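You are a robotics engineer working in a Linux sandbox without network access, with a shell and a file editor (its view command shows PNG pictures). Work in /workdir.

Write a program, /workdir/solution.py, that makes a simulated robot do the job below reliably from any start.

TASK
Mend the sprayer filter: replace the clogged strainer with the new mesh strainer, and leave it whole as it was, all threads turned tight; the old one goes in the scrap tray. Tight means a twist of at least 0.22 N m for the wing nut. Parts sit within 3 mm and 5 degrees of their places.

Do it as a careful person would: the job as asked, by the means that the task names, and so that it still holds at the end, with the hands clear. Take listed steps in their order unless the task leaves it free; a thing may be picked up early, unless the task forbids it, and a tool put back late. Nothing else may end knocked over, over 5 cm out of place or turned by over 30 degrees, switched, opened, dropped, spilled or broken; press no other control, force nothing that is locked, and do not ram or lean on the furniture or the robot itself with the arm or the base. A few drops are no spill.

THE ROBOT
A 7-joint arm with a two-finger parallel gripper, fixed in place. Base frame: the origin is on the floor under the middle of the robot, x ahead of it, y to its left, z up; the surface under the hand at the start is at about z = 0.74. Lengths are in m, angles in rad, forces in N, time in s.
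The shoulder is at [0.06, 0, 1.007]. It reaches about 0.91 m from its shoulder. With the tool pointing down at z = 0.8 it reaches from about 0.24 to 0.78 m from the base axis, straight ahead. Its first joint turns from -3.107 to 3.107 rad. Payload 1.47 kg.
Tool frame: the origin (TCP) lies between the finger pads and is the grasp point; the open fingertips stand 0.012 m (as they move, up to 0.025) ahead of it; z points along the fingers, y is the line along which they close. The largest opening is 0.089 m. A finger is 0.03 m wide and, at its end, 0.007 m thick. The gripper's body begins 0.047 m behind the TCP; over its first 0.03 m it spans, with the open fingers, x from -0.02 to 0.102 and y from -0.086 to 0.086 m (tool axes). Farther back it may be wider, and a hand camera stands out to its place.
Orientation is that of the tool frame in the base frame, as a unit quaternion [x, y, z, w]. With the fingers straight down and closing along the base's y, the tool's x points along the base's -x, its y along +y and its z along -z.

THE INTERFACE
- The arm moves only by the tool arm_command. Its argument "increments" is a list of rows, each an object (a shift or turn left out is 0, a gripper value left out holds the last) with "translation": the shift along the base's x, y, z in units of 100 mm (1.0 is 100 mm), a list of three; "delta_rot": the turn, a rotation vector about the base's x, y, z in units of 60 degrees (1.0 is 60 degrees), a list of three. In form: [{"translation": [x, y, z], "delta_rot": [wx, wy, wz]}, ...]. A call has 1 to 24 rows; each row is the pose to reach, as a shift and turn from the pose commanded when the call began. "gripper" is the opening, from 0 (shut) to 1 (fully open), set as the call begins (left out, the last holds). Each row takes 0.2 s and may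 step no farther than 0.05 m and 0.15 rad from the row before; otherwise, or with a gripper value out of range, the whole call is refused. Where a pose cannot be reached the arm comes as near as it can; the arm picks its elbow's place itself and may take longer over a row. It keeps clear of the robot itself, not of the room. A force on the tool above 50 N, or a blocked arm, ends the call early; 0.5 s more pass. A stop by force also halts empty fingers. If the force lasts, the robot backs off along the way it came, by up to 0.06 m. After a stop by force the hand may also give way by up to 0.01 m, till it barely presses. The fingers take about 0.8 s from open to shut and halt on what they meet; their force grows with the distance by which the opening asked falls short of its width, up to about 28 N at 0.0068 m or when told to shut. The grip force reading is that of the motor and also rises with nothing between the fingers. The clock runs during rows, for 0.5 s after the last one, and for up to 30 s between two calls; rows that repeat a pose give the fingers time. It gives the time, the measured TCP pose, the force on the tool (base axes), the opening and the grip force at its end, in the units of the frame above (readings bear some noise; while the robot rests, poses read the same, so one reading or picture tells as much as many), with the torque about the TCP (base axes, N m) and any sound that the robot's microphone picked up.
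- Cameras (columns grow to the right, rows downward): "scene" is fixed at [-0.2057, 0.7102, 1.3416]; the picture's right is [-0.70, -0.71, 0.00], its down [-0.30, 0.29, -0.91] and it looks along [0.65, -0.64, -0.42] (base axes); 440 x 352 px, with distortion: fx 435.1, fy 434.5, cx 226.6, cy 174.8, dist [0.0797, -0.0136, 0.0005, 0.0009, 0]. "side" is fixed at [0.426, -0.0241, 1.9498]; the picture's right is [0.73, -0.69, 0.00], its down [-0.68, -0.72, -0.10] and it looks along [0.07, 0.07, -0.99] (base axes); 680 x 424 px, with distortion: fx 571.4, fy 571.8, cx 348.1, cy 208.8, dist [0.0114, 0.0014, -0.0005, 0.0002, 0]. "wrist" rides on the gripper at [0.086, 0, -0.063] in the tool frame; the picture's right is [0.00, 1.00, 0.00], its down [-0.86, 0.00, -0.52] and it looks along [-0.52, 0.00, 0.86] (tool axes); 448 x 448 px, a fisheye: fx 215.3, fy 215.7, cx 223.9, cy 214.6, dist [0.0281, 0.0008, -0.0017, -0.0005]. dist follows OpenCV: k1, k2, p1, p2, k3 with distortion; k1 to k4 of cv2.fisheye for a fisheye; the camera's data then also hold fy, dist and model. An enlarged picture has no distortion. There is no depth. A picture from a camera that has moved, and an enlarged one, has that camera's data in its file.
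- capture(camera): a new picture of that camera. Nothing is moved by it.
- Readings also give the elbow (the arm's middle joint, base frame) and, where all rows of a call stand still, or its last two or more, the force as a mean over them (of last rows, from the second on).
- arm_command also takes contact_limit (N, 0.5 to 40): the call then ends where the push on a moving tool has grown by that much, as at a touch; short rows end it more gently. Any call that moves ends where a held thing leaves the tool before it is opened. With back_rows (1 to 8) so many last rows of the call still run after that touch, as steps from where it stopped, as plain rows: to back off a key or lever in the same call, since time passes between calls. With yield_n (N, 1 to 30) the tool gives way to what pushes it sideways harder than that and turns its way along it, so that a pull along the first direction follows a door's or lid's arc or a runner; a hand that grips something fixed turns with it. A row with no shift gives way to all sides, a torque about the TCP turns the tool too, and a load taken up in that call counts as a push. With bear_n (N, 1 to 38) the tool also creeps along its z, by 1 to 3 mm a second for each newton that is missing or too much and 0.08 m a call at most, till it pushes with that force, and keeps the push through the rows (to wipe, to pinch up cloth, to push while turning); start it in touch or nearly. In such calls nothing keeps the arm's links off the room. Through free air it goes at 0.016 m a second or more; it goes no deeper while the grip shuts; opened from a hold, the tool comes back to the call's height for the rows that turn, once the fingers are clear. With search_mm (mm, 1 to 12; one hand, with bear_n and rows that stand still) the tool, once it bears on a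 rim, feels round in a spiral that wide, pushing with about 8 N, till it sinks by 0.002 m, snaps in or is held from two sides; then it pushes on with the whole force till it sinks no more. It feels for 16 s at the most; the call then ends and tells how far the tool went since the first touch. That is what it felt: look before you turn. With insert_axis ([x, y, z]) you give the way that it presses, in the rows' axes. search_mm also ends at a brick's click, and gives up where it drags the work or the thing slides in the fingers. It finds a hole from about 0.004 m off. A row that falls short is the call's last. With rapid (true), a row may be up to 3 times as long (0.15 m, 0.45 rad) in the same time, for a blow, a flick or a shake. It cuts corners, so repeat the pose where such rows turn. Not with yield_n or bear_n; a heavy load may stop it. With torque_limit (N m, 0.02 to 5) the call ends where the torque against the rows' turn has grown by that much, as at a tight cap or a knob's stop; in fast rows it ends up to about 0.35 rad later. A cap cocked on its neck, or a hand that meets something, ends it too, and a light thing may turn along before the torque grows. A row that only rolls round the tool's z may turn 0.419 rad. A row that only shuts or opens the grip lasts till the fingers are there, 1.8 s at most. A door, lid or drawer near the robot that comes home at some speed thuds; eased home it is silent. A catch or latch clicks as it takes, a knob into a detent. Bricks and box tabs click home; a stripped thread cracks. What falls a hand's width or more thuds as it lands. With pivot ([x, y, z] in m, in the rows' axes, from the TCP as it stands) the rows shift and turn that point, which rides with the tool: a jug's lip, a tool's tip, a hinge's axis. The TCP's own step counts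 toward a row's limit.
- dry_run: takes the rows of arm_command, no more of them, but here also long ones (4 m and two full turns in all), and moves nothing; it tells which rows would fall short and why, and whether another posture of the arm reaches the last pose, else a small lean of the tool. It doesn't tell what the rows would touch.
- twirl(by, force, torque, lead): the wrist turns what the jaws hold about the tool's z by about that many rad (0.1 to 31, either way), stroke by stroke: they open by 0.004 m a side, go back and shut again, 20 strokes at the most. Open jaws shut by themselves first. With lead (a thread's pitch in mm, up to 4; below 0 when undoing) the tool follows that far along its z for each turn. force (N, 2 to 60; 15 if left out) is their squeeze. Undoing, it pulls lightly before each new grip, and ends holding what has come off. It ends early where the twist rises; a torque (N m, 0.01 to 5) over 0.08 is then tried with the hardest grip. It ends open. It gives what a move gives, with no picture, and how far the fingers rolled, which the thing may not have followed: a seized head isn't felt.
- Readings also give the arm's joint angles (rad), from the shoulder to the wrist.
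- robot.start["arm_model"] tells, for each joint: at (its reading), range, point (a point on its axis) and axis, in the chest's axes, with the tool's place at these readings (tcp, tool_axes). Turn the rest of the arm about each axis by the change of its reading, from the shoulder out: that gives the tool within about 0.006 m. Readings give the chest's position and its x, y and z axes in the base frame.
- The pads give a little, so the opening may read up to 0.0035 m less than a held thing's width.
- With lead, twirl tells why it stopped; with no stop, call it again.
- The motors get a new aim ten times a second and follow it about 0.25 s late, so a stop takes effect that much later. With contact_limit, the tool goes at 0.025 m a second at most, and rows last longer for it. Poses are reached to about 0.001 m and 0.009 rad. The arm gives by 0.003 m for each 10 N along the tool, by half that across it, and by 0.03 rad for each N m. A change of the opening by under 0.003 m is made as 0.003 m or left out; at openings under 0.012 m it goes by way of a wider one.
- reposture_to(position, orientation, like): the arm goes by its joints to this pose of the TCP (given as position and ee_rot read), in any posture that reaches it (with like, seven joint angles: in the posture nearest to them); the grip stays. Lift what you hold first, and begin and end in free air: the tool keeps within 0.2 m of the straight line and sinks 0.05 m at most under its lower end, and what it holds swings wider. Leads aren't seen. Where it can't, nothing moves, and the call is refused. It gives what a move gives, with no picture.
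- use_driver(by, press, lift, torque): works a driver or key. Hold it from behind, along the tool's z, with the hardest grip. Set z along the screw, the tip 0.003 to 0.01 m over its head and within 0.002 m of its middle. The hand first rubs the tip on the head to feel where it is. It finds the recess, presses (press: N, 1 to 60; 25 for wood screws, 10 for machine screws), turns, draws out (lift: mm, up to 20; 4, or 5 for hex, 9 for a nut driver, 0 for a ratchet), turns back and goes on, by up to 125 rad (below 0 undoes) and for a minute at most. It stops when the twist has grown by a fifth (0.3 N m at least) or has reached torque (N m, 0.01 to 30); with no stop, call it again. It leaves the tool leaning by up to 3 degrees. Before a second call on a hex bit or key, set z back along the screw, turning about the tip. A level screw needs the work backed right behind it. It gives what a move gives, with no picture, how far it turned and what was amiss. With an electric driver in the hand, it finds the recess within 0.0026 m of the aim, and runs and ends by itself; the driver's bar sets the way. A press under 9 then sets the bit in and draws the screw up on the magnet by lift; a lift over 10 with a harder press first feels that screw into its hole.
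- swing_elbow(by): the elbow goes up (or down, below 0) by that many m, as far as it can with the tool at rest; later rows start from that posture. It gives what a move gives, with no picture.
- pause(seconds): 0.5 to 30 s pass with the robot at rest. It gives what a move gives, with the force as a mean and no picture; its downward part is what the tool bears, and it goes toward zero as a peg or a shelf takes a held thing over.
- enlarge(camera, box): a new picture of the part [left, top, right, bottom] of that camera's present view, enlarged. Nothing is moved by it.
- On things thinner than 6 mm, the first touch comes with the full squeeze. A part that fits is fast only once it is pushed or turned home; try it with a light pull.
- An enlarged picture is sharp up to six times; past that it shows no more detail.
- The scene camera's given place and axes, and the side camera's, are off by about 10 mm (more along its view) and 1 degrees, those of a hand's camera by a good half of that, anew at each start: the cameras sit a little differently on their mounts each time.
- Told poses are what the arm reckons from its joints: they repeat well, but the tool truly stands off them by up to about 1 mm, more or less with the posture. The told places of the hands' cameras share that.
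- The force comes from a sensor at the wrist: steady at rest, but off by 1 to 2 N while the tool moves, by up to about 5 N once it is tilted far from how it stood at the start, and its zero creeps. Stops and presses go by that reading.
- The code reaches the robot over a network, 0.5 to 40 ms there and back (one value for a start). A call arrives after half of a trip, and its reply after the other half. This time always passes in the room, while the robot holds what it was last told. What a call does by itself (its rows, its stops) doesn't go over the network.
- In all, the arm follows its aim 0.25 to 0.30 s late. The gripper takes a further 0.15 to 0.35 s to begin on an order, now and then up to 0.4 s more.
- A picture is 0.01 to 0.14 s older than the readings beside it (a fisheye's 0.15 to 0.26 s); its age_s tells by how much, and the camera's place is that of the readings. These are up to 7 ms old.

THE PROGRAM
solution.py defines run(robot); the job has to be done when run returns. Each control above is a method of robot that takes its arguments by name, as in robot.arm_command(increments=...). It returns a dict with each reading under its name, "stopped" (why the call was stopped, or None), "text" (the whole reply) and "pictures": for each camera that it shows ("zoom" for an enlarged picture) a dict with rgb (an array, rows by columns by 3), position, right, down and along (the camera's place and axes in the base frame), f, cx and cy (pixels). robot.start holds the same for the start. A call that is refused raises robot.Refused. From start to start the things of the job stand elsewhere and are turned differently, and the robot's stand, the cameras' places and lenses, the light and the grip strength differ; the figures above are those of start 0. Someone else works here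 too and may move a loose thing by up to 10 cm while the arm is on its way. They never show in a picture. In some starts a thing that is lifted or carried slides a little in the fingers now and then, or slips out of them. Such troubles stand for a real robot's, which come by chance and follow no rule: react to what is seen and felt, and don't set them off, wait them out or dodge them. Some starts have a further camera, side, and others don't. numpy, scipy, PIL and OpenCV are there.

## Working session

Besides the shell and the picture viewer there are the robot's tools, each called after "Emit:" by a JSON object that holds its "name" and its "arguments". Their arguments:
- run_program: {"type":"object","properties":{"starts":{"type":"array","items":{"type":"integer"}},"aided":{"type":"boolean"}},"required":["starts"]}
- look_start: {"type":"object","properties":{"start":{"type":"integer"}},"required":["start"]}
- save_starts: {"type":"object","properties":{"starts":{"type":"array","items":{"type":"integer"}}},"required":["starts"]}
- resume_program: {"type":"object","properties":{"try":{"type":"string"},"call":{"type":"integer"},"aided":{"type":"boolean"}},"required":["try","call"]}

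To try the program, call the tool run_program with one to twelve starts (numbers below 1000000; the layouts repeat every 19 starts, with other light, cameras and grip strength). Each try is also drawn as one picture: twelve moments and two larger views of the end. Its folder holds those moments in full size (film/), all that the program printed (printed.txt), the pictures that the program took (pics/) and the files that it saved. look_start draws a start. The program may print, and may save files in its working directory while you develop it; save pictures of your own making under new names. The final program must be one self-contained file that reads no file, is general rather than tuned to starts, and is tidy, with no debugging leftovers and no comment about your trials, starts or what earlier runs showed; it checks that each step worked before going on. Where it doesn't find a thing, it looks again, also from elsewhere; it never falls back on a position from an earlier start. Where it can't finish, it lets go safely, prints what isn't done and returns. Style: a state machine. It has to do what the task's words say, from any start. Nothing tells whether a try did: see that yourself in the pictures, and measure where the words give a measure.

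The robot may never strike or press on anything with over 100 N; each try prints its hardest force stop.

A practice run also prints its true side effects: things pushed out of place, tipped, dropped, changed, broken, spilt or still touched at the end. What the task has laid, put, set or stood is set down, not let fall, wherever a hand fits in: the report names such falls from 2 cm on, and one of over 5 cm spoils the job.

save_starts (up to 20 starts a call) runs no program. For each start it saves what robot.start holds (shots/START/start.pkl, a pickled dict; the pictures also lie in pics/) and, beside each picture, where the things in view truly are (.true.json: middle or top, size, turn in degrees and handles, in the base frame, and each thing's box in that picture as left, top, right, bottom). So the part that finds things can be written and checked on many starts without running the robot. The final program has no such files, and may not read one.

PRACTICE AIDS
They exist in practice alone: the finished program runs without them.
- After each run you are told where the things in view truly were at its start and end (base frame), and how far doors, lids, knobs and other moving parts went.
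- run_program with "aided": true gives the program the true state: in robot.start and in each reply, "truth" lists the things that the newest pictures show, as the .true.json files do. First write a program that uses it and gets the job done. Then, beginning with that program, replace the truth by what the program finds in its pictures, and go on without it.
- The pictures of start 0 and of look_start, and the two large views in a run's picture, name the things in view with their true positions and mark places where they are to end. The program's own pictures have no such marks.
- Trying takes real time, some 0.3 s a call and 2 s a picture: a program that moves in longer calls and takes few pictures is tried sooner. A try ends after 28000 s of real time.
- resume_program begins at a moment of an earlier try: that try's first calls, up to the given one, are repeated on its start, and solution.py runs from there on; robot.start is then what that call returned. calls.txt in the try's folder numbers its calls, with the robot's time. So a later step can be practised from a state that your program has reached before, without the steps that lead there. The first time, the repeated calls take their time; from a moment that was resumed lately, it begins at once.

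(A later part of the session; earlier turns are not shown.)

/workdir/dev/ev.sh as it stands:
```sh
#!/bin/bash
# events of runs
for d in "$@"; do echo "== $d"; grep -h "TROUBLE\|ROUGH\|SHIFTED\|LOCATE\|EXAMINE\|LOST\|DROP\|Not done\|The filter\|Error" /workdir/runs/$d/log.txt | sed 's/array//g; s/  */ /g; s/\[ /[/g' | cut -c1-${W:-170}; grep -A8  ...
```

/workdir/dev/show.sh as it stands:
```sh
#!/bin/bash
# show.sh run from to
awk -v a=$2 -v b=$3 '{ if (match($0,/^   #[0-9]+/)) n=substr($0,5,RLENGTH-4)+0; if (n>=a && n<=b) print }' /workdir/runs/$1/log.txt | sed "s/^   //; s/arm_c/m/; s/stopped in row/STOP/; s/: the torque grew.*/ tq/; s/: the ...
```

Emit:
{"name": "run_program", "arguments": {"starts": [0,1,2,5,7,8,10,12,13,14,17,18], "aided": true}}

```text
start 0: the program ran to its end; ended at 679 s after 348 calls; force stops 0; side effects: sf hat on the floor; picture: runs/028_start0/film.png
truly, at the start (base frame, m): mesh strainer middle [0.397, -0.067, 0.778], turned -146.0 degrees; filter housing middle [0.52, 0.07, 0.84], turned -90.0 degrees; clamp bar middle [0.52, 0.07, 0.9], turned -90.0 degrees; wing nut middle [0.52, 0.118, 0.919], turned -90.0 degrees; wing nut middle [0.52, 0.022, 0.919], turned -90.0 degrees; scrap tray top [0.455, 0.379, 0.744], turned -85.0 degrees
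truly, at the end (base frame, m): mesh strainer middle [0.397, -0.067, 0.778], turned -146.0 degrees; filter housing middle [0.418, 0.22, 0.794], turned -153.0 degrees; clamp bar middle [0.601, 0.206, 0.746], turned -162.0 degrees; wing nut middle [0.652, 0.148, 0.753], turned 180.0 degrees; wing nut middle [0.764, 0.028, 0.748], turned -124.0 degrees; clogged strainer middle [0.52, 0.069, 0.832], turned -90.0 degrees; scrap tray top [0.455, 0.379, 0.744], turned -85.0 degrees; leaflet middle [0.696, -0.242, 0.873], turned -82.0 degrees
Not done, because the stopper is nowhere to be seen: the clogged strainer is not in the tray; the mesh strainer is not in its place; the stopper is not in its place; the housing is not in its place; the clamp bar is not in its place; the wing nut is not in its place; the wing nut is not in its place; the wing nuts are not tightened.

start 1: the program ran to its end; ended at 545 s after 290 calls; force stops 0; side effects: none; picture: runs/028_start1/film.png
truly, at the start (base frame, m): mesh strainer middle [0.547, 0.327, 0.778], turned 123.0 degrees; filter housing middle [0.46, 0.488, 0.84], turned -45.0 degrees; clamp bar middle [0.46, 0.488, 0.9], turned -45.0 degrees; wing nut middle [0.426, 0.522, 0.919], turned -45.0 degrees; wing nut middle [0.493, 0.454, 0.919], turned -45.0 degrees; scrap tray top [0.208, 0.623, 0.744], turned -80.0 degrees
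truly, at the end (base frame, m): mesh strainer middle [0.547, 0.327, 0.778], turned 123.0 degrees; strainer stopper middle [0.46, 0.488, 0.875], turned -75.0 degrees; filter housing middle [0.427, 0.521, 0.871], turned -84.0 degrees; clamp bar middle [0.501, 0.204, 0.746], turned -60.0 degrees; wing nut middle [0.339, 0.421, 0.753], turned -94.0 degrees; wing nut middle [0.285, 0.476, 0.753], turned -61.0 degrees; clogged strainer middle [0.46, 0.488, 0.832], turned -75.0 degrees; scrap tray top [0.208, 0.623, 0.744], turned -80.0 degrees; scrap tray middle [0.208, 0.623, 0.76], turned -80.0 degrees; peg block middle [0.643, 0.29, 0.758], turned -37.0 degrees
Not done, because the housing is nowhere to be seen: the clogged strainer is not in the tray; the mesh strainer is not in its place; the housing is not in its place; the clamp bar is not in its place; the wing nut is not in its place; the wing nut is not in its place; the wing nuts are not tightened.

start 2: the program ran to its end; ended at 1363 s after 806 calls; force stops 0; side effects: none; picture: runs/028_start2/film.png
truly, at the start (base frame, m): mesh strainer middle [0.458, -0.134, 0.778], turned 65.0 degrees; filter housing middle [0.52, 0.02, 0.84], turned -90.0 degrees; clamp bar middle [0.52, 0.02, 0.9], turned -90.0 degrees; wing nut middle [0.52, 0.068, 0.919], turned -90.0 degrees; wing nut middle [0.52, -0.028, 0.919], turned -90.0 degrees; scrap tray top [0.465, 0.253, 0.744], turned -56.0 degrees
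truly, at the end (base frame, m): mesh strainer middle [0.52, 0.02, 0.832], turned -21.0 degrees; filter housing middle [0.52, 0.02, 0.84], turned -102.0 degrees; clamp bar middle [0.521, 0.021, 0.9], turned 90.0 degrees; wing nut middle [0.52, 0.068, 0.919], turned -110.0 degrees; wing nut middle [0.52, -0.028, 0.919], turned 134.0 degrees; clogged strainer middle [0.465, 0.252, 0.782], turned -126.0 degrees; scrap tray top [0.465, 0.253, 0.744], turned -56.0 degrees; scrap tray middle [0.465, 0.253, 0.76], turned -56.0 degrees
The filter is mended.

start 5: the program ran to its end; ended at 741 s after 445 calls; force stops 0; side effects: none; picture: runs/028_start5/film.png
truly, at the start (base frame, m): mesh strainer middle [0.432, -0.174, 0.778], turned 53.0 degrees; filter housing middle [0.52, 0.02, 0.84], turned -90.0 degrees; clamp bar middle [0.52, 0.02, 0.9], turned -90.0 degrees; wing nut middle [0.52, 0.068, 0.919], turned -90.0 degrees; wing nut middle [0.52, -0.028, 0.919], turned -90.0 degrees; scrap tray top [0.407, 0.269, 0.744], turned -117.0 degrees; peg block middle [0.51, -0.25, 0.758], turned -82.0 degrees
truly, at the end (base frame, m): mesh strainer middle [0.199, -0.03, 0.06], turned -87.0 degrees; strainer stopper middle [0.67, 0.188, 0.753], turned -180.0 degrees; filter housing middle [0.381, 0.061, 0.794], turned -146.0 degrees; clamp bar middle [0.598, 0.314, 0.746], turned -150.0 degrees; wing nut middle [0.652, 0.097, 0.753], turned -180.0 degrees; wing nut middle [0.599, 0.187, 0.753], turned 30.0 degrees; clogged strainer middle [0.407, 0.268, 0.782], turned -150.0 degrees; scrap tray top [0.407, 0.269, 0.744], turned -117.0 degrees
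Not done, because the mesh strainer is nowhere to be seen: the mesh strainer is not in its place; the stopper is not in its place; the housing is not in its place; the clamp bar is not in its place; the wing nut is not in its place; the wing nut is not in its place; the wing nuts are not tightened.

start 7: the program ran to its end; ended at 1448 s after 854 calls; force stops 0; side effects: none; picture: runs/028_start7/film.png
truly, at the start (base frame, m): mesh strainer middle [0.587, -0.263, 0.778], turned 5.0 degrees; filter housing middle [0.52, 0.07, 0.84], turned -90.0 degrees; clamp bar middle [0.52, 0.07, 0.9], turned -90.0 degrees; wing nut middle [0.52, 0.118, 0.919], turned -90.0 degrees; wing nut middle [0.52, 0.022, 0.919], turned -90.0 degrees; scrap tray top [0.589, 0.343, 0.744], turned -85.0 degrees; peg block middle [0.51, -0.2, 0.758], turned -82.0 degrees
truly, at the end (base frame, m): mesh strainer middle [0.52, 0.07, 0.832], turned -40.0 degrees; filter housing middle [0.52, 0.07, 0.84], turned -89.0 degrees; clamp bar middle [0.519, 0.071, 0.9], turned 90.0 degrees; wing nut middle [0.52, 0.118, 0.919], turned 142.0 degrees; wing nut middle [0.52, 0.022, 0.919], turned -39.0 degrees; clogged strainer middle [0.588, 0.343, 0.782], turned -147.0 degrees; scrap tray top [0.589, 0.343, 0.744], turned -85.0 degrees; scrap tray middle [0.589, 0.343, 0.76], turned -85.0 degrees
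The filter is mended.

start 8: the program ran to its end; ended at 221 s after 135 calls; force stops 0; side effects: none; picture: runs/028_start8/film.png
truly, at the start (base frame, m): mesh strainer middle [0.459, -0.068, 0.778], turned 145.0 degrees; filter housing middle [0.52, 0.07, 0.84], turned -90.0 degrees; clamp bar middle [0.52, 0.07, 0.9], turned -90.0 degrees; wing nut middle [0.52, 0.118, 0.919], turned -90.0 degrees; wing nut middle [0.52, 0.022, 0.919], turned -90.0 degrees; scrap tray top [0.628, 0.371, 0.744], turned -107.0 degrees
truly, at the end (base frame, m): mesh strainer middle [0.459, -0.068, 0.778], turned 145.0 degrees; filter housing middle [0.52, 0.07, 0.84], turned -90.0 degrees; clamp bar middle [0.52, 0.07, 0.9], turned -90.0 degrees; wing nut middle [0.548, 0.121, 0.799], turned -100.0 degrees; wing nut middle [0.52, 0.022, 0.919], turned -90.0 degrees; scrap tray top [0.628, 0.371, 0.744], turned -107.0 degrees; scrap tray middle [0.628, 0.371, 0.76], turned -107.0 degrees; peg block middle [0.51, -0.2, 0.758], turned -82.0 degrees
Not done, because the hand cannot get at the wing nut: the clogged strainer is not in the tray; the mesh strainer is not in its place; the wing nut is not in its place; the wing nuts are not tightened.

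start 10: the program ran to its end; ended at 1072 s after 647 calls; force stops 0; side effects: none; picture: runs/028_start10/film.png
truly, at the start (base frame, m): mesh strainer middle [0.589, 0.367, 0.778], turned 90.0 degrees; filter housing middle [0.46, 0.488, 0.84], turned -45.0 degrees; clamp bar middle [0.46, 0.488, 0.9], turned -45.0 degrees; wing nut middle [0.426, 0.522, 0.919], turned -45.0 degrees; wing nut middle [0.493, 0.454, 0.919], turned -45.0 degrees; scrap tray top [0.261, 0.6, 0.744], turned -67.0 degrees
truly, at the end (base frame, m): mesh strainer middle [0.459, 0.488, 0.832], turned 45.0 degrees; filter housing middle [0.46, 0.488, 0.84], turned -90.0 degrees; clamp bar middle [0.46, 0.488, 0.9], turned -45.0 degrees; wing nut middle [0.426, 0.522, 0.919], turned -52.0 degrees; wing nut middle [0.493, 0.454, 0.919], turned -51.0 degrees; clogged strainer middle [0.26, 0.599, 0.782], turned 17.0 degrees; scrap tray top [0.261, 0.6, 0.744], turned -67.0 degrees; scrap tray middle [0.261, 0.6, 0.76], turned -67.0 degrees
The filter is mended.

start 12: the program ran to its end; ended at 1459 s after 904 calls; force stops 0; side effects: none; picture: runs/028_start12/film.png
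truly, at the start (base frame, m): mesh strainer middle [0.659, 0.175, 0.778], turned 136.0 degrees; filter housing middle [0.389, 0.417, 0.84], turned -45.0 degrees; clamp bar middle [0.389, 0.417, 0.9], turned -45.0 degrees; wing nut middle [0.355, 0.451, 0.919], turned -45.0 degrees; wing nut middle [0.423, 0.383, 0.919], turned -45.0 degrees; scrap tray top [0.15, 0.557, 0.744], turned -11.0 degrees; peg block middle [0.573, 0.219, 0.758], turned -37.0 degrees
truly, at the end (base frame, m): mesh strainer middle [0.389, 0.417, 0.832], turned -167.0 degrees; filter housing middle [0.389, 0.417, 0.84], turned -42.0 degrees; clamp bar middle [0.389, 0.417, 0.9], turned -45.0 degrees; wing nut middle [0.355, 0.451, 0.919], turned -52.0 degrees; wing nut middle [0.423, 0.383, 0.919], turned -49.0 degrees; clogged strainer middle [0.149, 0.556, 0.782], turned -85.0 degrees; scrap tray top [0.15, 0.557, 0.744], turned -11.0 degrees; scrap tray middle [0.15, 0.557, 0.76], turned -11.0 degrees
The filter is mended.

start 13: the program ran to its end; ended at 828 s after 445 calls; force stops 0; side effects: sf hat on the floor; picture: runs/028_start13/film.png
truly, at the start (base frame, m): mesh strainer middle [0.367, 0.39, 0.778], turned 10.0 degrees; filter housing middle [0.354, 0.523, 0.84], turned -45.0 degrees; clamp bar middle [0.354, 0.523, 0.9], turned -45.0 degrees; wing nut middle [0.32, 0.557, 0.919], turned -45.0 degrees; wing nut middle [0.387, 0.489, 0.919], turned -45.0 degrees; scrap tray top [0.121, 0.612, 0.744], turned -18.0 degrees; scrap tray middle [0.121, 0.612, 0.76], turned -18.0 degrees
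truly, at the end (base frame, m): mesh strainer middle [0.354, 0.524, 0.832], turned -152.0 degrees; filter housing middle [0.251, 0.367, 0.794], turned -120.0 degrees; clamp bar middle [0.522, 0.188, 0.746], turned -150.0 degrees; wing nut middle [0.234, 0.459, 0.753], turned -92.0 degrees; wing nut middle [0.396, 0.277, 0.753], turned -126.0 degrees; clogged strainer middle [0.121, 0.611, 0.782], turned -91.0 degrees; scrap tray top [0.121, 0.612, 0.744], turned -18.0 degrees; peg block middle [0.537, 0.325, 0.758], turned -37.0 degrees; leaflet middle [0.746, 0.486, 0.873], turned -56.0 degrees
Not done, because the stopper is nowhere to be seen: the stopper is not in its place; the housing is not in its place; the clamp bar is not in its place; the wing nut is not in its place; the wing nut is not in its place; the wing nuts are not tightened.

start 14: the program ran to its end; ended at 1473 s after 882 calls; force stops 0; side effects: none; picture: runs/028_start14/film.png
truly, at the start (base frame, m): mesh strainer middle [0.439, -0.17, 0.778], turned -153.0 degrees; filter housing middle [0.52, 0.07, 0.84], turned -90.0 degrees; clamp bar middle [0.52, 0.07, 0.9], turned -90.0 degrees; wing nut middle [0.52, 0.118, 0.919], turned -90.0 degrees; wing nut middle [0.52, 0.022, 0.919], turned -90.0 degrees; scrap tray top [0.612, 0.338, 0.744], turned -68.0 degrees
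truly, at the end (base frame, m): mesh strainer middle [0.52, 0.07, 0.832], turned 120.0 degrees; filter housing middle [0.52, 0.069, 0.84], turned -95.0 degrees; clamp bar middle [0.52, 0.069, 0.9], turned -90.0 degrees; wing nut middle [0.52, 0.118, 0.919], turned -115.0 degrees; wing nut middle [0.52, 0.022, 0.919], turned -96.0 degrees; clogged strainer middle [0.612, 0.339, 0.782], turned -151.0 degrees; scrap tray top [0.612, 0.338, 0.744], turned -68.0 degrees; scrap tray middle [0.612, 0.338, 0.76], turned -68.0 degrees
The filter is mended.

start 17: the program ran to its end; ended at 541 s after 332 calls; force stops 0; side effects: none; picture: runs/028_start17/film.png
truly, at the start (base frame, m): mesh strainer middle [0.55, -0.117, 0.778], turned -140.0 degrees; filter housing middle [0.47, 0.02, 0.84], turned -90.0 degrees; clamp bar middle [0.47, 0.02, 0.9], turned -90.0 degrees; wing nut middle [0.47, 0.068, 0.919], turned -90.0 degrees; wing nut middle [0.47, -0.028, 0.919], turned -90.0 degrees; scrap tray top [0.565, 0.264, 0.744], turned -74.0 degrees
truly, at the end (base frame, m): mesh strainer middle [0.642, -0.103, 0.754], turned -81.0 degrees; strainer stopper middle [0.351, 0.133, 0.753], turned -177.0 degrees; filter housing middle [0.657, 0.116, 0.794], turned 178.0 degrees; clamp bar middle [0.368, -0.154, 0.746], turned 180.0 degrees; wing nut middle [0.601, 0.026, 0.753], turned -178.0 degrees; wing nut middle [0.422, 0.205, 0.753], turned -145.0 degrees; clogged strainer middle [0.564, 0.264, 0.782], turned -147.0 degrees; scrap tray top [0.565, 0.264, 0.744], turned -74.0 degrees; leaflet middle [0.747, -0.323, 0.873], turned -77.0 degrees; peg block middle [0.46, -0.25, 0.758], turned -82.0 degrees
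Not done, because the hand cannot get at the mesh strainer: the mesh strainer is not in its place; the stopper is not in its place; the housing is not in its place; the clamp bar is not in its place; the wing nut is not in its place; the wing nut is not in its place; the wing nuts are not tightened.

start 18: the program ran to its end; ended at 941 s after 573 calls; force stops 0; side effects: none; picture: runs/028_start18/film.png
truly, at the start (base frame, m): mesh strainer middle [0.562, -0.143, 0.778], turned 8.0 degrees; filter housing middle [0.52, 0.02, 0.84], turned -90.0 degrees; clamp bar middle [0.52, 0.02, 0.9], turned -90.0 degrees; wing nut middle [0.52, 0.068, 0.919], turned -90.0 degrees; wing nut middle [0.52, -0.028, 0.919], turned -90.0 degrees; scrap tray top [0.507, 0.348, 0.744], turned -105.0 degrees; peg block middle [0.51, -0.25, 0.758], turned -82.0 degrees
truly, at the end (base frame, m): mesh strainer middle [0.52, 0.02, 0.832], turned -15.0 degrees; filter housing middle [0.52, 0.02, 0.84], turned -90.0 degrees; clamp bar middle [0.521, 0.02, 0.9], turned -90.0 degrees; wing nut middle [0.52, 0.068, 0.919], turned -89.0 degrees; wing nut middle [0.52, -0.028, 0.919], turned 82.0 degrees; clogged strainer middle [0.506, 0.348, 0.782], turned -150.0 degrees; scrap tray top [0.507, 0.348, 0.744], turned -105.0 degrees; scrap tray middle [0.507, 0.348, 0.76], turned -105.0 degrees
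The filter is mended.
```

```bash
cd /workdir && W=190 dev/ev.sh 028_start{0,1,5,8,13,17,2,7,10,12,14,18}
```

```text
== 028_start0
 DROP wing nut (573.5 107.7 945.5 y67.0 t0.1) #190
 TROUBLE PARK Slipped wing nut #193
 LOCATE wing nut lost (754.2 35.7 753.5 y55.2 t117.0) mid [763.5 29.3 747.7] q 0.77 sup 0.77 TRUE [(([652., 148., 753.]), 180.0, 0), (([764., 28., 748.]), -124.0, 118)] 3s
 EXAMINE wing nut (754.7 34.4 756.8 y56.0 t120.2) mid [763.8 28.3 750.4] q 0.77 sup 0.77 TRUE [(([652., 148., 753.]), 180.0, 0), (([764., 28., 748.]), -124.0, 118)] 1s
 DROP clamp bar (598.1 202.9 943.2 y-135.2 t0.3) #221
 TROUBLE PARK Slipped clamp bar #224
 LOCATE clamp bar lost (564.6 127.0 795.2 y-87.3 t90.0) mid [558.6 126.8 795.2] q 0.48 sup 0.48 TRUE [(([601., 206., 746.]), -162.0, 0)] 6s
 EXAMINE clamp bar (567.3 116.6 779.1 y-91.3 t89.1) mid [561.3 116.8 779.2] q 0.43 sup 0.43 TRUE [(([601., 206., 746.]), -162.0, 0)] 2s
 DROP stopper (585.5 167.6 942.8 y-127.5 t0.1) #268
 TROUBLE PARK Slipped stopper #271
 LOCATE stopper lost (652.1 -76.0 789.1 y13.0 t51.0) mid [654.3 -85.5 797. ] q 0.52 sup 0.52 TRUE [(([251., -261., 13.]), -15.0, 116)] 25s
 EXAMINE stopper (636.8 -85.6 803.8 y89.0 t121.9) mid [647.4 -85.1 797.2] q 0.07 sup 0.21 TRUE [] 1s
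 LOCATE stopper lost (708.1 -95.4 746.9 y6.6 t51.0) mid [709.3 -105.1 754.7] q 0.46 sup 0.46 TRUE [] 18s
 EXAMINE stopper (722.0 -106.1 772.7 y-101.1 t114.0) mid [710.7 -104.3 767.6] q 0.20 sup 0.35 TRUE [] 2s
 LOCATE stopper lost (735.9 -260.3 789.0 y73.3 t51.0) mid [745.2 -263.1 796.9] q 0.39 sup 0.60 TRUE [] 18s
 EXAMINE stopper (758.0 -264.0 791.9 y164.6 t103.6) mid [761.3 -252.3 789. ] q 0.13 sup 0.32 TRUE [] 1s
 LOCATE stopper lost None TRUE [] 48s
 LOCATE stopper lost None TRUE [] 43s
 TROUBLE SEEK Stuck the stopper is nowhere to be seen stopper #346
Not done, because the stopper is nowhere to be seen: the clogged strainer is not in the tray; the mesh strainer is not in its place; the stopper is not in its place; the housing is not in it
== 028_start1
 DROP housing (411.2 523.7 942.7 y-51.1 t0.0) #227
 TROUBLE PARK Slipped housing #230
 LOCATE housing lost None TRUE [(([427., 521., 871.]), -84.0, 20)] 7s
 LOCATE housing lost None TRUE [(([427., 521., 871.]), -84.0, 20)] 28s
 LOCATE housing lost (412.8 599.1 807.0 y24.8 t90.0) mid [435.4 550.1 807. ] q 0.38 sup 0.38 TRUE [(([427., 521., 871.]), -84.0, 20)] 39s
 EXAMINE housing (447.9 591.7 814.6 y-18.4 t94.9) mid [430.9 540.6 809.9] q 0.22 sup 0.22 TRUE [(([427., 521., 871.]), -84.0, 20)] 2s
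 LOCATE housing lost None TRUE [(([427., 521., 871.]), -84.0, 20)] 28s
 TROUBLE SEEK Stuck the housing is nowhere to be seen housing #288
Not done, because the housing is nowhere to be seen: the clogged strainer is not in the tray; the mesh strainer is not in its place; the housing is not in its place; the clamp bar is not in 
== 028_start5
 TROUBLE PARK Slipped wing nut #210
 TROUBLE SEEK Surprise wing nut #213
 LOCATE wing nut lost (598.6 186.6 740.4 y30.4 t0.0) mid [598.6 186.6 753.1] q 0.83 sup 0.83 TRUE [(([652., 97., 753.]), -180.0, 0), (([599., 187., 753.]), 30.0, 0)] 2s
 EXAMINE wing nut (599.4 186.8 741.4 y29.9 t0.2) mid [599.5 186.8 754.1] q 0.80 sup 0.80 TRUE [(([652., 97., 753.]), -180.0, 0), (([599., 187., 753.]), 30.0, 0)] 2s
 SHIFTED housing #260
 DROP mesh strainer (433.0 -174.0 791.5 y0.1 t0.4) #314
 TROUBLE FIT Slipped mesh strainer #317
 LOCATE mesh strainer lost (432.4 -174.7 740.0 y0.0 t0.0) mid [432.4 -174.7 778. ] q 0.82 sup 0.82 TRUE [(([433., -174., 778.]), 49.0, 0)] 1s
 EXAMINE mesh strainer (432.5 -174.5 740.8 y-0.0 t0.1) mid [432.6 -174.4 778.8] q 0.75 sup 0.75 TRUE [(([433., -174., 778.]), 49.0, 0)] 2s
 TROUBLE FIT Slipped mesh strainer #347
 LOCATE mesh strainer lost (354.3 -176.7 754.0 y-88.7 t90.0) mid [316.3 -177.5 754. ] q 0.80 sup 0.80 TRUE [(([316., -178., 754.]), 92.0, 90)] 2s
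 EXAMINE mesh strainer (354.6 -177.1 752.9 y-88.5 t89.1) mid [316.6 -178. 753.5] q 0.73 sup 0.73 TRUE [(([316., -178., 754.]), 92.0, 90)] 1s
 TROUBLE PARK Slipped mesh strainer #396
 LOCATE mesh strainer lost None TRUE [(([199., -30., 60.]), -87.0, 90)] 0s
 LOCATE mesh strainer lost None TRUE [(([199., -30., 60.]), -87.0, 90)] 1s
 LOCATE mesh strainer lost None TRUE [(([199., -30., 60.]), -87.0, 90)] 1s
 TROUBLE SEEK Stuck the mesh strainer is nowhere to be seen mesh strainer #443
Not done, because the mesh strainer is nowhere to be seen: the mesh strainer is not in its place; the stopper is not in its place; the housing is not in its place; the clamp bar is not in it
== 028_start8
 DROP wing nut (548.0 118.5 946.8 y81.3 t0.3) #111
 TROUBLE PARK Slipped wing nut #114
 LOCATE wing nut lost (547.7 120.5 782.9 y78.2 t0.0) mid [547.7 120.5 795.6] q 0.78 sup 0.78 TRUE [(([548., 121., 799.]), -100.0, 0), (([520., 22., 919.]), -90.0, 0)] 3s
 EXAMINE wing nut (548.2 120.2 787.5 y79.8 t0.3) mid [548.2 120.3 800.2] q 0.78 sup 0.78 TRUE [(([548., 121., 799.]), -100.0, 0), (([520., 22., 919.]), -90.0, 0)] 1s
 TROUBLE PICK Stuck the hand cannot get at the wing nut wing nut #133
Not done, because the hand cannot get at the wing nut: the clogged strainer is not in the tray; the mesh strainer is not in its place; the wing nut is not in its place; the wing nuts are not
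== 028_start13
 TROUBLE FIT Slipped mesh strainer #286
 LOCATE mesh strainer lost (495.4 359.6 753.0 y-102.9 t90.0) mid [458.3 368.1 753. ] q 0.82 sup 0.82 TRUE [(([459., 369., 754.]), 77.0, 90)] 3s
 EXAMINE mesh strainer (495.5 360.1 751.9 y-102.8 t89.4) mid [458.4 368.6 752.3] q 0.82 sup 0.82 TRUE [(([459., 369., 754.]), 77.0, 90)] 2s
 DROP stopper (143.8 475.5 942.0 y-90.2 t0.1) #383
 TROUBLE FIT Slipped stopper #386
 LOCATE stopper lost None TRUE [(([-40., 441., 13.]), -122.0, 116)] 10s
 LOCATE stopper lost None TRUE [(([-40., 441., 13.]), -122.0, 116)] 22s
 LOCATE stopper lost (683.2 398.0 788.1 y121.9 t51.0) mid [691.5 403.1 796. ] q 0.40 sup 0.74 TRUE [(([-40., 441., 13.]), -122.0, 116)] 29s
 EXAMINE stopper (711.8 411.5 792.5 y-74.0 t117.0) mid [701.1 408.7 786.8] q 0.25 sup 0.38 TRUE [] 1s
 LOCATE stopper lost None TRUE [] 27s
 TROUBLE SEEK Stuck the stopper is nowhere to be seen stopper #443
Not done, because the stopper is nowhere to be seen: the stopper is not in its place; the housing is not in its place; the clamp bar is not in its place; the wing nut is not in its place; th
== 028_start17
 DROP housing (469.2 19.3 835.4 y-90.2 t0.1) #222
 TROUBLE PICK Slipped housing #225
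 LOCATE housing lost (470.2 20.0 781.7 y-90.0 t0.5) mid [469.8 19.9 835.7] q 0.83 sup 0.83 TRUE [(([470., 20., 840.]), -92.0, 0)] 2s
 EXAMINE housing (470.2 19.9 782.8 y-90.0 t0.2) mid [470. 20. 836.8] q 0.74 sup 0.74 TRUE [(([470., 20., 840.]), -92.0, 0)] 1s
 DROP mesh strainer (549.3 -117.4 943.5 y-0.1 t0.1) #308
 TROUBLE FIT Slipped mesh strainer #311
 LOCATE mesh strainer lost (604.6 -110.2 754.0 y91.1 t90.0) mid [642.6 -109.5 754. ] q 0.77 sup 0.77 TRUE [(([642., -103., 754.]), -81.0, 90)] 2s
 EXAMINE mesh strainer (679.2 -98.0 755.4 y-81.5 t90.1) mid [641.6 -103.6 755.4] q 0.75 sup 0.75 TRUE [(([642., -103., 754.]), -81.0, 90)] 1s
 TROUBLE PICK Stuck the hand cannot get at the mesh strainer mesh strainer #330
Not done, because the hand cannot get at the mesh strainer: the mesh strainer is not in its place; the stopper is not in its place; the housing is not in its place; the clamp bar is not in i
== 028_start2
 DROP wing nut (541.1 67.2 947.2 y83.3 t0.1) #115
 TROUBLE PARK Slipped wing nut #118
 LOCATE wing nut lost (635.0 78.3 753.5 y90.7 t117.0) mid [646.3 78.5 747.7] q 0.82 sup 0.82 TRUE [(([647., 78., 748.]), -88.0, 118), (([520., -28., 919.]), -90.0, 0)] 2s
 EXAMINE wing nut (636.3 78.0 756.0 y91.6 t119.8) mid [647.3 78.3 749.7] q 0.76 sup 0.76 TRUE [(([647., 78., 748.]), -88.0, 118), (([520., -28., 919.]), -90.0, 0)] 1s
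 DROP clamp bar (386.2 41.5 942.6 y-115.7 t0.4) #229
 TROUBLE PARK Slipped clamp bar #232
 LOCATE clamp bar lost (396.3 49.9 740.4 y66.0 t0.0) mid [396.3 49.9 746.4] q 0.84 sup 0.84 TRUE [(([396., 49., 746.]), -114.0, 0)] 1s
 EXAMINE clamp bar (396.5 49.4 739.5 y66.1 t1.2) mid [396.4 49.5 745.5] q 0.91 sup 0.91 TRUE [(([396., 49., 746.]), -114.0, 0)] 2s
 DROP housing (519.4 19.9 943.8 y-90.0 t0.1) #257
 TROUBLE PICK Slipped housing #260
 LOCATE housing lost (520.1 19.6 783.6 y-90.0 t0.6) mid [519.6 19.5 837.6] q 0.83 sup 0.83 TRUE [(([520., 20., 840.]), -103.0, 0)] 4s
 EXAMINE housing (519.9 19.4 783.4 y-90.0 t0.0) mid [519.8 19.3 837.4] q 0.75 sup 0.75 TRUE [(([520., 20., 840.]), -103.0, 0)] 1s
 DROP mesh strainer (457.4 -134.4 852.0 y-0.1 t0.2) #342
 TROUBLE FIT Slipped mesh strainer #345
 LOCATE mesh strainer lost (458.4 -134.6 740.1 y0.0 t0.0) mid [458.4 -134.6 778.1] q 0.82 sup 0.82 TRUE [(([458., -134., 778.]), 69.0, 0)] 1s
 EXAMINE mesh strainer (458.3 -134.9 740.7 y0.0 t0.2) mid [458.3 -134.7 778.7] q 0.72 sup 0.72 TRUE [(([458., -134., 778.]), 69.0, 0)] 1s
 DROP stopper (364.2 170.4 821.6 y-150.3 t0.4) #399
 TROUBLE FIT Slipped stopper #402
 LOCATE stopper lost (343.5 274.9 747.2 y-168.4 t51.0) mid [341.6 284.4 755.1] q 0.62 sup 0.83 TRUE [(([341., 284., 755.]), -118.0, 51)] 1s
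 EXAMINE stopper (343.8 275.4 748.1 y-158.0 t50.6) mid [341.8 284.8 756. ] q 0.71 sup 0.71 TRUE [(([341., 284., 755.]), -118.0, 51)] 1s
 LOCATE clogged strainer None TRUE [(([465., 252., 782.]), -126.0, 0)] 3s
 GRASP stopper ROUGH (341.8 284.9 767.1 y176.8 t0.0) span 31 off 0 room 12
 GRASP stopper ROUGH (341.3 284.6 767.1 y176.4 t0.0) span 31 off 0 room 16
 SIGHT wing nut loose (670.2 103.9 740.4 y3.4 t0.0) d(tool) [-0.1 -2.1 0. ] q 0.24 0.24 LOST
 TROUBLE PICK Surprise wing nut #647
 LOCATE wing nut lost (669.6 108.4 740.3 y-179.1 t0.0) mid [669.6 108.4 753. ] q 0.81 sup 0.81 TRUE [(([670., 109., 753.]), 180.0, 0), (([520., -28., 919.]), -101.0, 0)] 1s
 EXAMINE wing nut (670.6 108.7 741.6 y179.9 t0.4) mid [670.6 108.8 754.3] q 0.79 sup 0.79 TRUE [(([670., 109., 753.]), 180.0, 0), (([520., -28., 919.]), -101.0, 0)] 1s
 LOCATE clogged strainer None TRUE [(([465., 252., 782.]), -126.0, 0)] 3s
The filter is mended.
== 028_start7
 DROP wing nut (614.7 90.5 946.2 y29.0 t0.1) #107
 TROUBLE PARK Slipped wing nut #110
 LOCATE wing nut lost (625.2 111.8 749.3 y121.9 t90.0) mid [636. 118.5 749.3] q 0.82 sup 0.82 TRUE [(([636., 118., 749.]), 121.0, 90), (([520., 22., 919.]), -90.0, 0)] 1s
 EXAMINE wing nut (625.4 111.7 748.8 y120.8 t90.1) mid [636.3 118.2 748.8] q 0.72 sup 0.72 TRUE [(([636., 118., 749.]), 121.0, 90), (([520., 22., 919.]), -90.0, 0)] 1s
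 DROP stopper (428.7 7.5 942.1 y-170.1 t0.1) #251
 TROUBLE PARK Slipped stopper #254
 LOCATE stopper lost (447.4 204.2 746.6 y-40.4 t51.0) mid [441.2 196.8 754.4] q 0.59 sup 0.78 TRUE [(([442., 199., 753.]), -21.0, 116)] 2s
 EXAMINE stopper (452.0 204.3 759.1 y-58.0 t115.2) mid [442.1 198.9 753.8] q 0.71 sup 0.71 TRUE [(([442., 199., 753.]), -21.0, 116)] 1s
 DROP clogged strainer (519.2 69.3 872.8 y-90.0 t0.1) #279
 TROUBLE PICK Slipped clogged strainer #282
 LOCATE clogged strainer lost (520.4 69.9 793.4 y-90.0 t0.2) mid [520.2 70. 831.4] q 0.77 sup 0.77 TRUE [(([520., 70., 832.]), -110.0, 0)] 18s
 EXAMINE clogged strainer (519.8 70.0 792.9 y0.0 t0.1) mid [519.8 70. 830.9] q 0.85 sup 0.85 TRUE [(([520., 70., 832.]), -110.0, 0)] 1s
 LOCATE clogged strainer lost (520.1 69.6 793.4 y-90.0 t0.3) mid [519.9 69.7 831.4] q 0.79 sup 0.79 TRUE [(([520., 70., 832.]), -110.0, 0)] 11s
 EXAMINE clogged strainer (520.1 69.9 793.3 y0.0 t0.2) mid [520.1 69.9 831.3] q 0.83 sup 0.83 TRUE [(([520., 70., 832.]), -110.0, 0)] 1s
 GRASP mesh strainer ROUGH (583.1 -277.6 800.2 y75.0 t130.2) span 28 off 1 room 6
 GRASP mesh strainer ROUGH (582.8 -278.2 800.5 y75.0 t130.2) span 28 off 1 room 6
 SIGHT stopper loose (405.4 317.3 747.0 y-154.9 t51.0) d(tool) [-0.5 -1.8 -0.6] q 0.05 0.05 LOST
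 TROUBLE PICK Surprise stopper #432
 LOCATE stopper lost (401.0 313.8 746.4 y71.0 t51.0) mid [410.2 310.6 754.2] q 0.77 sup 0.77 TRUE [(([409., 311., 753.]), 147.0, 0)] 1s
 EXAMINE stopper (409.3 311.1 741.8 y-0.0 t0.4) mid [409.3 311. 754.3] q 0.76 sup 0.76 TRUE [(([409., 311., 753.]), 147.0, 0)] 1s
 LOCATE clogged strainer None TRUE [(([588., 343., 782.]), -147.0, 0)] 1s
 DROP clamp bar (417.9 -104.5 850.7 y-179.7 t0.2) #515
 TROUBLE FIT Slipped clamp bar #518
 LOCATE clamp bar lost (412.9 -91.9 740.3 y1.3 t0.0) mid [412.9 -91.9 746.3] q 0.82 sup 0.82 TRUE [(([413., -92., 746.]), -179.0, 0)] 1s
 EXAMINE clamp bar (413.3 -91.1 740.5 y1.5 t6.0) mid [413.3 -91.8 746.5] q 0.92 sup 0.92 TRUE [(([413., -92., 746.]), -179.0, 0)] 2s
 DROP wing nut (416.8 237.2 912.1 y30.2 t0.0) #588
 TROUBLE FIT Slipped wing nut #591
 LOCATE wing nut lost (416.2 237.2 740.0 y30.4 t0.0) mid [416.2 237.2 752.7] q 0.80 sup 0.80 TRUE [(([636., 118., 749.]), 121.0, 90), (([417., 238., 753.]), -150.0, 0)] 2s
 EXAMINE wing nut (416.7 237.4 740.8 y29.9 t0.7) mid [416.8 237.4 753.5] q 0.77 sup 0.77 TRUE [(([636., 118., 749.]), 121.0, 90), (([417., 238., 753.]), -150.0, 0)] 1s
 LOCATE clogged strainer None TRUE [(([588., 343., 782.]), -147.0, 0)] 2s
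 SIGHT wing nut loose (400.1 226.5 740.0 y-13.8 t0.0) d(tool) [-2.7 -2.2 0.2] q 0.27 0.39 LOST
 TROUBLE PICK Surprise wing nut #698
 LOCATE wing nut lost (399.7 230.4 740.1 y-11.2 t0.0) mid [399.7 230.4 752.8] q 0.80 sup 0.80 TRUE [(([399., 231., 753.]), -12.0, 0), (([520., 22., 919.]), 93.0, 0)] 1s
 EXAMINE wing nut (399.3 230.2 741.2 y168.2 t0.1) mid [399.3 230.2 753.9] q 0.79 sup 0.79 TRUE [(([399., 231., 753.]), -12.0, 0), (([520., 22., 919.]), 93.0, 0)] 1s
 LOCATE clogged strainer (651.7 409.0 753.9 y2.4 t90.0) mid [653.3 371. 753.9] q 0.33 sup 0.72 TRUE [(([588., 343., 782.]), -147.0, 0)] 1s
 EXAMINE clogged strainer (660.3 338.8 750.6 y-175.0 t90.3) mid [657. 376.7 750.3] q 0.05 sup 0.22 TRUE [(([588., 343., 782.]), -147.0, 0)] 1s
The filter is mended.
== 028_start10
 DROP housing (458.2 488.3 932.0 y-44.8 t0.2) #223
 TROUBLE PICK Slipped housing #226
 LOCATE housing lost (458.2 487.4 782.9 y-45.0 t0.9) mid [458.8 488.1 836.9] q 0.83 sup 0.83 TRUE [(([459., 488., 840.]), -45.0, 0)] 1s
 EXAMINE housing (457.9 488.0 783.4 y-0.0 t0.8) mid [458.5 488.4 837.4] q 0.72 sup 0.72 TRUE [(([459., 488., 840.]), -45.0, 0)] 1s
 DROP clogged strainer (458.3 489.0 883.7 y-45.0 t0.0) #289
 TROUBLE PICK Slipped clogged strainer #292
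 LOCATE clogged strainer lost (459.3 488.4 793.1 y-45.0 t0.3) mid [459.3 488.1 831.1] q 0.78 sup 0.78 TRUE [(([460., 487., 832.]), -42.0, 0)] 17s
 EXAMINE clogged strainer (459.4 488.3 793.2 y-0.0 t0.1) mid [459.3 488.3 831.2] q 0.86 sup 0.86 TRUE [(([460., 487., 832.]), -42.0, 0)] 1s
The filter is mended.
== 028_start12
 SHIFTED housing #221
 DROP stopper (342.8 527.4 941.8 y-132.5 t0.2) #237
 TROUBLE PARK Slipped stopper #240
 LOCATE stopper lost (225.3 690.5 757.9 y-68.4 t116.0) mid [214.9 686.3 752.5] q 0.70 sup 0.79 TRUE [(([215., 686., 753.]), -77.0, 116)] 2s
 EXAMINE stopper (205.1 692.7 757.8 y59.1 t115.6) mid [214.7 686.7 752.4] q 0.79 sup 0.79 TRUE [(([215., 686., 753.]), -77.0, 116)] 1s
 GRASP mesh strainer ROUGH (660.6 165.0 800.8 y-75.0 t25.8) span 28 off 3 room 6
 GRASP mesh strainer ROUGH (661.7 165.4 801.4 y-75.0 t25.8) span 28 off 3 room 6
 TROUBLE PARK Slipped mesh strainer #291
 LOCATE mesh strainer lost (639.8 7.6 753.4 y108.2 t90.0) mid [675.9 19.4 753.4] q 0.72 sup 0.72 TRUE [(([677., 11., 754.]), -73.0, 90)] 3s
 EXAMINE mesh strainer (713.4 22.9 753.7 y-72.7 t90.2) mid [677.1 11.6 753.5] q 0.82 sup 0.82 TRUE [(([677., 11., 754.]), -73.0, 90)] 2s
 TROUBLE PARK Slipped mesh strainer #326
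 SHIFTED mesh strainer #329
 TROUBLE PARK Slipped mesh strainer #330
 LOCATE mesh strainer lost (307.3 289.8 753.3 y90.7 t90.0) mid [345.3 290.3 753.3] q 0.86 sup 0.86 TRUE [(([346., 290., 754.]), -89.0, 90)] 1s
 EXAMINE mesh strainer (307.5 290.7 754.5 y90.7 t89.9) mid [345.5 291.1 754.5] q 0.81 sup 0.81 TRUE [(([346., 290., 754.]), -89.0, 90)] 1s
 LOCATE clogged strainer (73.7 644.9 753.5 y45.5 t90.0) mid [100.8 618.2 753.5] q 0.34 sup 0.57 TRUE [(([149., 556., 782.]), -85.0, 0)] 2s
 EXAMINE clogged strainer (149.6 600.0 751.8 y-102.0 t93.7) mid [112.5 608. 749.4] q 0.05 sup 0.24 TRUE [(([149., 556., 782.]), -85.0, 0)] 1s
 GRASP mesh strainer ROUGH (345.5 291.1 766.3 y-89.3 t0.0) span 76 off 0 room 3
 GRASP mesh strainer ROUGH (346.0 298.9 766.3 y-89.4 t0.0) span 76 off 7 room 6
 TROUBLE PICK Slipped mesh strainer #388
 TROUBLE SEEK Surprise mesh strainer #391
 LOCATE mesh strainer lost (634.1 94.0 753.1 y-30.1 t90.0) mid [615. 61.2 753.1] q 0.87 sup 0.87 TRUE [(([615., 60., 754.]), -30.0, 90)] 1s
 EXAMINE mesh strainer (596.0 28.2 753.6 y149.7 t90.3) mid [615.2 61.1 753.4] q 0.79 sup 0.79 TRUE [(([615., 60., 754.]), -30.0, 90)] 1s
 SIGHT stopper loose (189.5 368.9 746.5 y-92.3 t51.0) d(tool) [-1.3 -2.1 -1.5] q 0.06 0.06 LOST
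 TROUBLE PICK Surprise stopper #497
 LOCATE stopper lost (195.1 368.5 739.4 y0.0 t0.0) mid [195.1 368.5 751.9] q 0.86 sup 0.86 TRUE [(([196., 368., 753.]), 27.0, 0)] 1s
 EXAMINE stopper (194.9 367.5 740.6 y-0.0 t3.5) mid [195.2 368.2 753. ] q 0.68 sup 0.68 TRUE [(([196., 368., 753.]), 27.0, 0)] 1s
The filter is mended.
== 028_start14
 TROUBLE PARK Slipped wing nut #197
 SHIFTED wing nut #200
 TROUBLE PARK Slipped wing nut #201
 LOCATE wing nut lost (480.0 251.9 739.6 y30.8 t0.0) mid [480. 251.9 752.3] q 0.75 sup 0.86 TRUE [(([651., 147., 753.]), 167.0, 0), (([481., 253., 753.]), -149.0, 0)] 1s
 EXAMINE wing nut (480.5 252.0 739.4 y30.7 t0.3) mid [480.6 252. 752.1] q 0.86 sup 0.86 TRUE [(([651., 147., 753.]), 167.0, 0), (([481., 253., 753.]), -149.0, 0)] 1s
 SHIFTED clamp bar #234
 SHIFTED housing #253
 DROP stopper (519.1 69.2 888.6 y-90.1 t0.3) #266
 TROUBLE PICK Slipped stopper #269
 LOCATE stopper lost (518.3 69.6 863.7 y-90.1 t2.9) mid [518.9 69.5 876.2] q 0.91 sup 0.91 TRUE [(([520., 70., 877.]), -90.0, 2)] 5s
 EXAMINE stopper (518.3 69.5 864.2 y-90.1 t2.8) mid [518.9 69.6 876.7] q 0.83 sup 0.83 TRUE [(([520., 70., 877.]), -90.0, 2)] 1s
 LOCATE clogged strainer (519.3 68.8 796.6 y-90.1 t0.5) mid [519.1 69.1 834.6] q 0.43 sup 0.77 TRUE [(([519., 70., 832.]), -91.0, 0)] 19s
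 EXAMINE clogged strainer (518.9 69.2 793.3 y0.0 t0.4) mid [519.1 69.1 831.3] q 0.84 sup 0.84 TRUE [(([519., 70., 832.]), -91.0, 0)] 1s
 GRASP mesh strainer ROUGH (440.9 -159.6 800.9 y75.0 t25.8) span 28 off 3 room 6
 GRASP mesh strainer ROUGH (441.1 -160.6 801.6 y75.0 t25.8) span 28 off 3 room 6
 SHIFTED mesh strainer #350
 DROP clamp bar (381.8 165.2 820.5 y-120.1 t0.3) #449
 TROUBLE FIT Slipped clamp bar #452
 LOCATE clamp bar lost (386.6 152.9 739.9 y61.6 t0.0) mid [386.6 152.9 745.9] q 0.92 sup 0.92 TRUE [(([388., 153., 746.]), -118.0, 0)] 1s
 EXAMINE clamp bar (385.9 153.4 741.2 y61.7 t5.0) mid [386.4 153.2 747.1] q 0.91 sup 0.91 TRUE [(([388., 153., 746.]), -118.0, 0)] 1s
 LOCATE clogged strainer None TRUE [(([612., 339., 782.]), -151.0, 0)] 2s
 LOCATE clamp bar lost (431.6 234.3 739.6 y61.6 t0.0) mid [431.6 234.3 745.6] q 0.93 sup 0.93 TRUE [(([432., 235., 746.]), -118.0, 0)] 1s
 EXAMINE clamp bar (431.6 234.8 739.6 y61.6 t4.4) mid [432. 234.6 745.6] q 0.94 sup 0.94 TRUE [(([432., 235., 746.]), -118.0, 0)] 1s
 LOCATE clogged strainer None TRUE [(([612., 339., 782.]), -151.0, 0)] 1s
 GRASP clamp bar ROUGH (432.0 234.6 765.1 y46.6 t0.0) span 59 off 0 room 12
 GRASP clamp bar ROUGH (431.9 234.6 766.5 y46.8 t0.0) span 58 off 0 room 12
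 SIGHT clamp bar loose (400.7 -105.7 739.7 y14.8 t0.0) d(tool) [0.9 -0.6 -0.2] q 0.23 0.24 LOST
 TROUBLE PICK Surprise clamp bar #521
 LOCATE clamp bar lost (400.1 -105.2 739.7 y179.4 t0.0) mid [400.1 -105.2 745.7] q 0.89 sup 0.89 TRUE [(([401., -105., 746.]), 180.0, 0)] 1s
 EXAMINE clamp bar (400.1 -104.6 741.1 y179.6 t4.4) mid [400.2 -105.1 747.1] q 0.91 sup 0.91 TRUE [(([401., -105., 746.]), 180.0, 0)] 2s
 DROP wing nut (649.9 146.4 912.0 y-13.4 t0.3) #657
 TROUBLE FIT Slipped wing nut #660
 LOCATE wing nut lost (681.7 261.4 748.7 y0.8 t90.0) mid [681.8 248.7 748.7] q 0.80 sup 0.85 TRUE [(([683., 250., 749.]), 180.0, 90), (([520., 22., 919.]), 92.0, 0)] 1s
 EXAMINE wing nut (682.4 261.6 748.6 y-0.8 t90.3) mid [682.2 248.9 748.6] q 0.79 sup 0.79 TRUE [(([683., 250., 749.]), 180.0, 90), (([520., 22., 919.]), 92.0, 0)] 1s
 LOCATE clogged strainer None TRUE [(([612., 339., 782.]), -151.0, 0)] 3s
 GRASP wing nut ROUGH (686.4 241.3 765.8 y-60.8 t0.0) span 45 off 9 room 6
 GRASP wing nut ROUGH (686.6 241.2 765.8 y-60.7 t0.0) span 45 off 9 room 6
 TROUBLE PARK Slipped wing nut #696
 SIGHT wing nut loose (453.8 224.4 749.6 y-179.9 t90.0) d(tool) [-0.3 -1.1 -0.4] q 0.04 0.03 LOST
 TROUBLE PICK Surprise wing nut #711
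 LOCATE wing nut lost (463.6 217.0 739.6 y116.7 t0.0) mid [463.6 217. 752.3] q 0.86 sup 0.86 TRUE [(([464., 218., 753.]), -63.0, 0), (([520., 22., 919.]), 92.0, 0)] 1s
 EXAMINE wing nut (463.9 216.9 740.1 y117.3 t0.2) mid [463.9 216.8 752.8] q 0.84 sup 0.84 TRUE [(([464., 218., 753.]), -63.0, 0), (([520., 22., 919.]), 92.0, 0)] 1s
 LOCATE clogged strainer None TRUE [(([612., 339., 782.]), -151.0, 0)] 3s
The filter is mended.
== 028_start18
The filter is mended.
```

```bash
cd /workdir && dev/show.sh 028_start5 338 348 200; echo ...; dev/show.sh 028_start5 366 398 200
```

```text
#338 t559 m1 (431.6 -174.5 860.8 y0.2 t0.4) F [ 0. -0.2 0.5] Tz 0.02 w42.3 {cl: 8, g: np.float64(0.473)} 
 SIGHT mesh strainer loose (433.0 -174.1 740.4 y-0.0 t0.0) d(tool) [ 0.4 -0.3 0.5] q 0.81 0.84 
#341 t561 m1 (432.7 -174.2 861.1 y0.2 t0.4) F [ 0. -0.3 0.3] Tz 0.02 w42.3 
#342 t564 m10 (432.2 -174.3 823.5 y0.1 t0.4) F [-0.2 0. 0.5] Tz 0.02 w42.3 {cl: 5} 
#343 t565 m1 (432.2 -174.3 823.7 y0.1 t0.4) F [-0. 0.2 0.5] Tz 0.02 w27.3 {g: 0.0} 
#344 t566 m3 (432.7 -174.6 844.7 y0.1 t0.4) F [-0.1 -0.2 0. ] Tz 0.01 w27.3 
 HOLD mesh strainer d [ 0.4 -0.1 0.5] rot [-0.5 -0.8 0. ] q 0.83
STATE FIT mesh strainer #346
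#347 t570 m21 (433.9 -171.5 1025.9 y-0.9 t0.3) F [-0.1 -0.3 0.3] Tz 0.01 w0.0 STOP 8: the held thing left the tool; the commanded pose is now the measured one [(heard, thud, thud)]
 TROUBLE FIT Slipped mesh strainer #347
STATE RECOVER mesh strainer #347
#348 t570 m1 (433.9 -171.6 1026.0 y-0.9 t0.3) F [ 0.1 -0.1 0.5] Tz 0.01 w0.0 {g: 0.0} 
STATE SEEK mesh strainer #348
...
 EXAMINE mesh strainer (354.6 -177.1 752.9 y-88.5 t89.1) mid [ 316.6 -178. 753.5] q 0.73 sup 0.73 TRUE [(array([ 316., -178., 754.]), 92.0, 90)] 1s
STATE PICK mesh strainer #366
 GRASP mesh strainer (316.6 -178.0 767.2 y1.5 t0.0) span 28 off 0 room 24
#367 t607 m19 (316.6 -177.6 881.0 y1.7 t0.3) F [0.1 0.1 0.4] Tz 0.01 w41.5 {g: np.float64(0.472)} 
#368 t610 m2 (316.8 -177.7 813.3 y1.7 t0.2) F [ 0.1 -0.2 0.5] Tz 0.02 w41.5 {cl: 8, g: np.float64(0.472)} 
 SIGHT mesh strainer loose (354.0 -176.5 754.4 y-88.5 t90.0) d(tool) [-0.6 -0.6 0.7] q 0.74 0.74 
 GRASP mesh strainer (316.0 -177.5 767.2 y1.5 t0.0) span 28 off 0 room 24
#371 t612 m1 (315.6 -177.6 813.4 y1.7 t0.1) F [ 0.2 -0.5 0.5] Tz 0.01 w41.5 
#372 t615 m12 (316.0 -177.7 766.8 y1.7 t0.2) F [ 0.3 -0.3 0.4] Tz 0.02 w41.5 {cl: 5} 
#373 t617 m1 (316.1 -177.8 767.0 y1.7 t0.1) F [ 0.2 -0.3 0.6] Tz 0.02 w27.5 {g: 0.0} 
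#374 t618 m3 (316.0 -177.8 788.0 y1.6 t0.1) F [ 0.2 -0.1 -0.2] Tz 0.01 w27.5 
 HOLD mesh strainer d [ 1. -0.1 0.1] rot [-0. 0.5 0. ] q 0.83
STATE PARK mesh strainer #376
#377 t623 m9 (400.4 -154.6 891.8 y30.3 t0.2) F [ 0. -0.1 0. ] Tz 0.01 w27.3 
#378 t627 m3 (400.2 -155.1 811.6 y30.1 t0.0) F [0.3 0.1 0.1] Tz 0.01 w27.3 {cl: 8} 
 HOLD mesh strainer d [ 0.9 -0.1 -0.1] rot [-0. 0.5 0. ] q 0.83
#381 t630 m8 (400.1 -154.6 773.1 y30.1 t0.2) F [ 0. -0.4 0.3] Tz 0.01 w27.3 {cl: 4} 
#382 t632 m15 (400.1 -155.0 766.8 y30.1 t0.2) F [ 0.4 -0.4 0.4] Tz 0.02 w27.3 {cl: 2.5} STOP 6 touch
#383 t633 m1 (400.0 -154.9 766.8 y30.1 t0.2) F [ 0.3 -0.4 0.5] Tz 0.02 w41.2 {g: 0.465} 
#384 t634 m4 (400.9 -155.0 813.6 y30.1 t0.2) F [ 0.1 -0.3 0.3] Tz 0.01 w41.2 
STATE PICK mesh strainer #384
 GRASP mesh strainer (379.2 -167.2 769.9 y30.1 t130.2) span 28 off 10 room 24
#385 t638 m12 (343.7 -187.6 892.6 y30.3 t130.1) F [-0.1 -2.1 0.5] Tz 0.22 [-1.3 2.8 0. 0.6 -1.6] w41.2 {g: np.float64(0.472)} 
#386 t642 m3 (343.2 -187.7 804.8 y30.3 t130.1) F [-0.1 -1.8 0.9] Tz 0.19 [-1.7 2.8 -0. 0.4 -1.8] w41.2 {cl: 8, g: np.float64(0.472)} 
 SIGHT mesh strainer loose (433.9 -134.7 754.4 y-59.9 t90.0) d(tool) [ 0.5 -0.7 1.4] q 0.75 0.79 
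 GRASP mesh strainer (380.1 -165.9 769.9 y30.1 t130.2) span 28 off 10 room 24
#389 t644 m1 (343.7 -186.2 804.9 y30.2 t130.2) F [-0.2 -1.9 0.6] Tz 0.19 [-1.7 2.8 -0. 0.4 -1.8] w41.2 
#390 t647 m14 (380.3 -165.8 769.4 y30.2 t130.2) F [-0.4 -1.8 0.6] Tz 0.17 [-1.9 2.8 0. 0.1 -1.8] w41.2 {cl: 5} 
#391 t648 m1 (380.3 -165.7 769.5 y30.2 t130.2) F [-0.3 -1.8 0.6] Tz 0.18 [-1.9 2.8 0. 0.1 -1.8] w27.3 {g: 0.0} 
#392 t649 m3 (380.1 -165.8 789.9 y30.2 t130.2) F [ 0. -2. 0.6] Tz 0.2 [-1.8 2.8 0. 0.2 -1.7] w27.3 
 HOLD mesh strainer d [-0.5 -0.1 0.3] rot [-0.1 -2.5 0. ] q 0.75
STATE PARK mesh strainer #394
#395 t656 m21 (395.5 -150.0 927.5 y-41.3 t0.3) F [0. 0. 0.3] Tz 0.01 w27.3 
#396 t659 m17 (411.2 -130.9 927.0 y-120.1 t12.7) F [-0.1 -0.5 0.7] Tz 0.02 w0.0 STOP 12: the held thing left the tool; the commanded pose is now the measured one [(heard, thud)]
 TROUBLE PARK Slipped mesh strainer #396
STATE RECOVER mesh strainer #396
#397 t660 m1 (410.9 -131.1 927.1 y-120.1 t12.7) F [-0.2 -0.7 0.7] Tz 0.02 w0.0 {g: 0.0} 
STATE SEEK mesh strainer #397
#398 t663 m12 (412.3 -129.5 1049.9 y-140.3 t0.2) F [0.3 0. 0.2] Tz 0.01 w0.0 [(heard, thud)]
```

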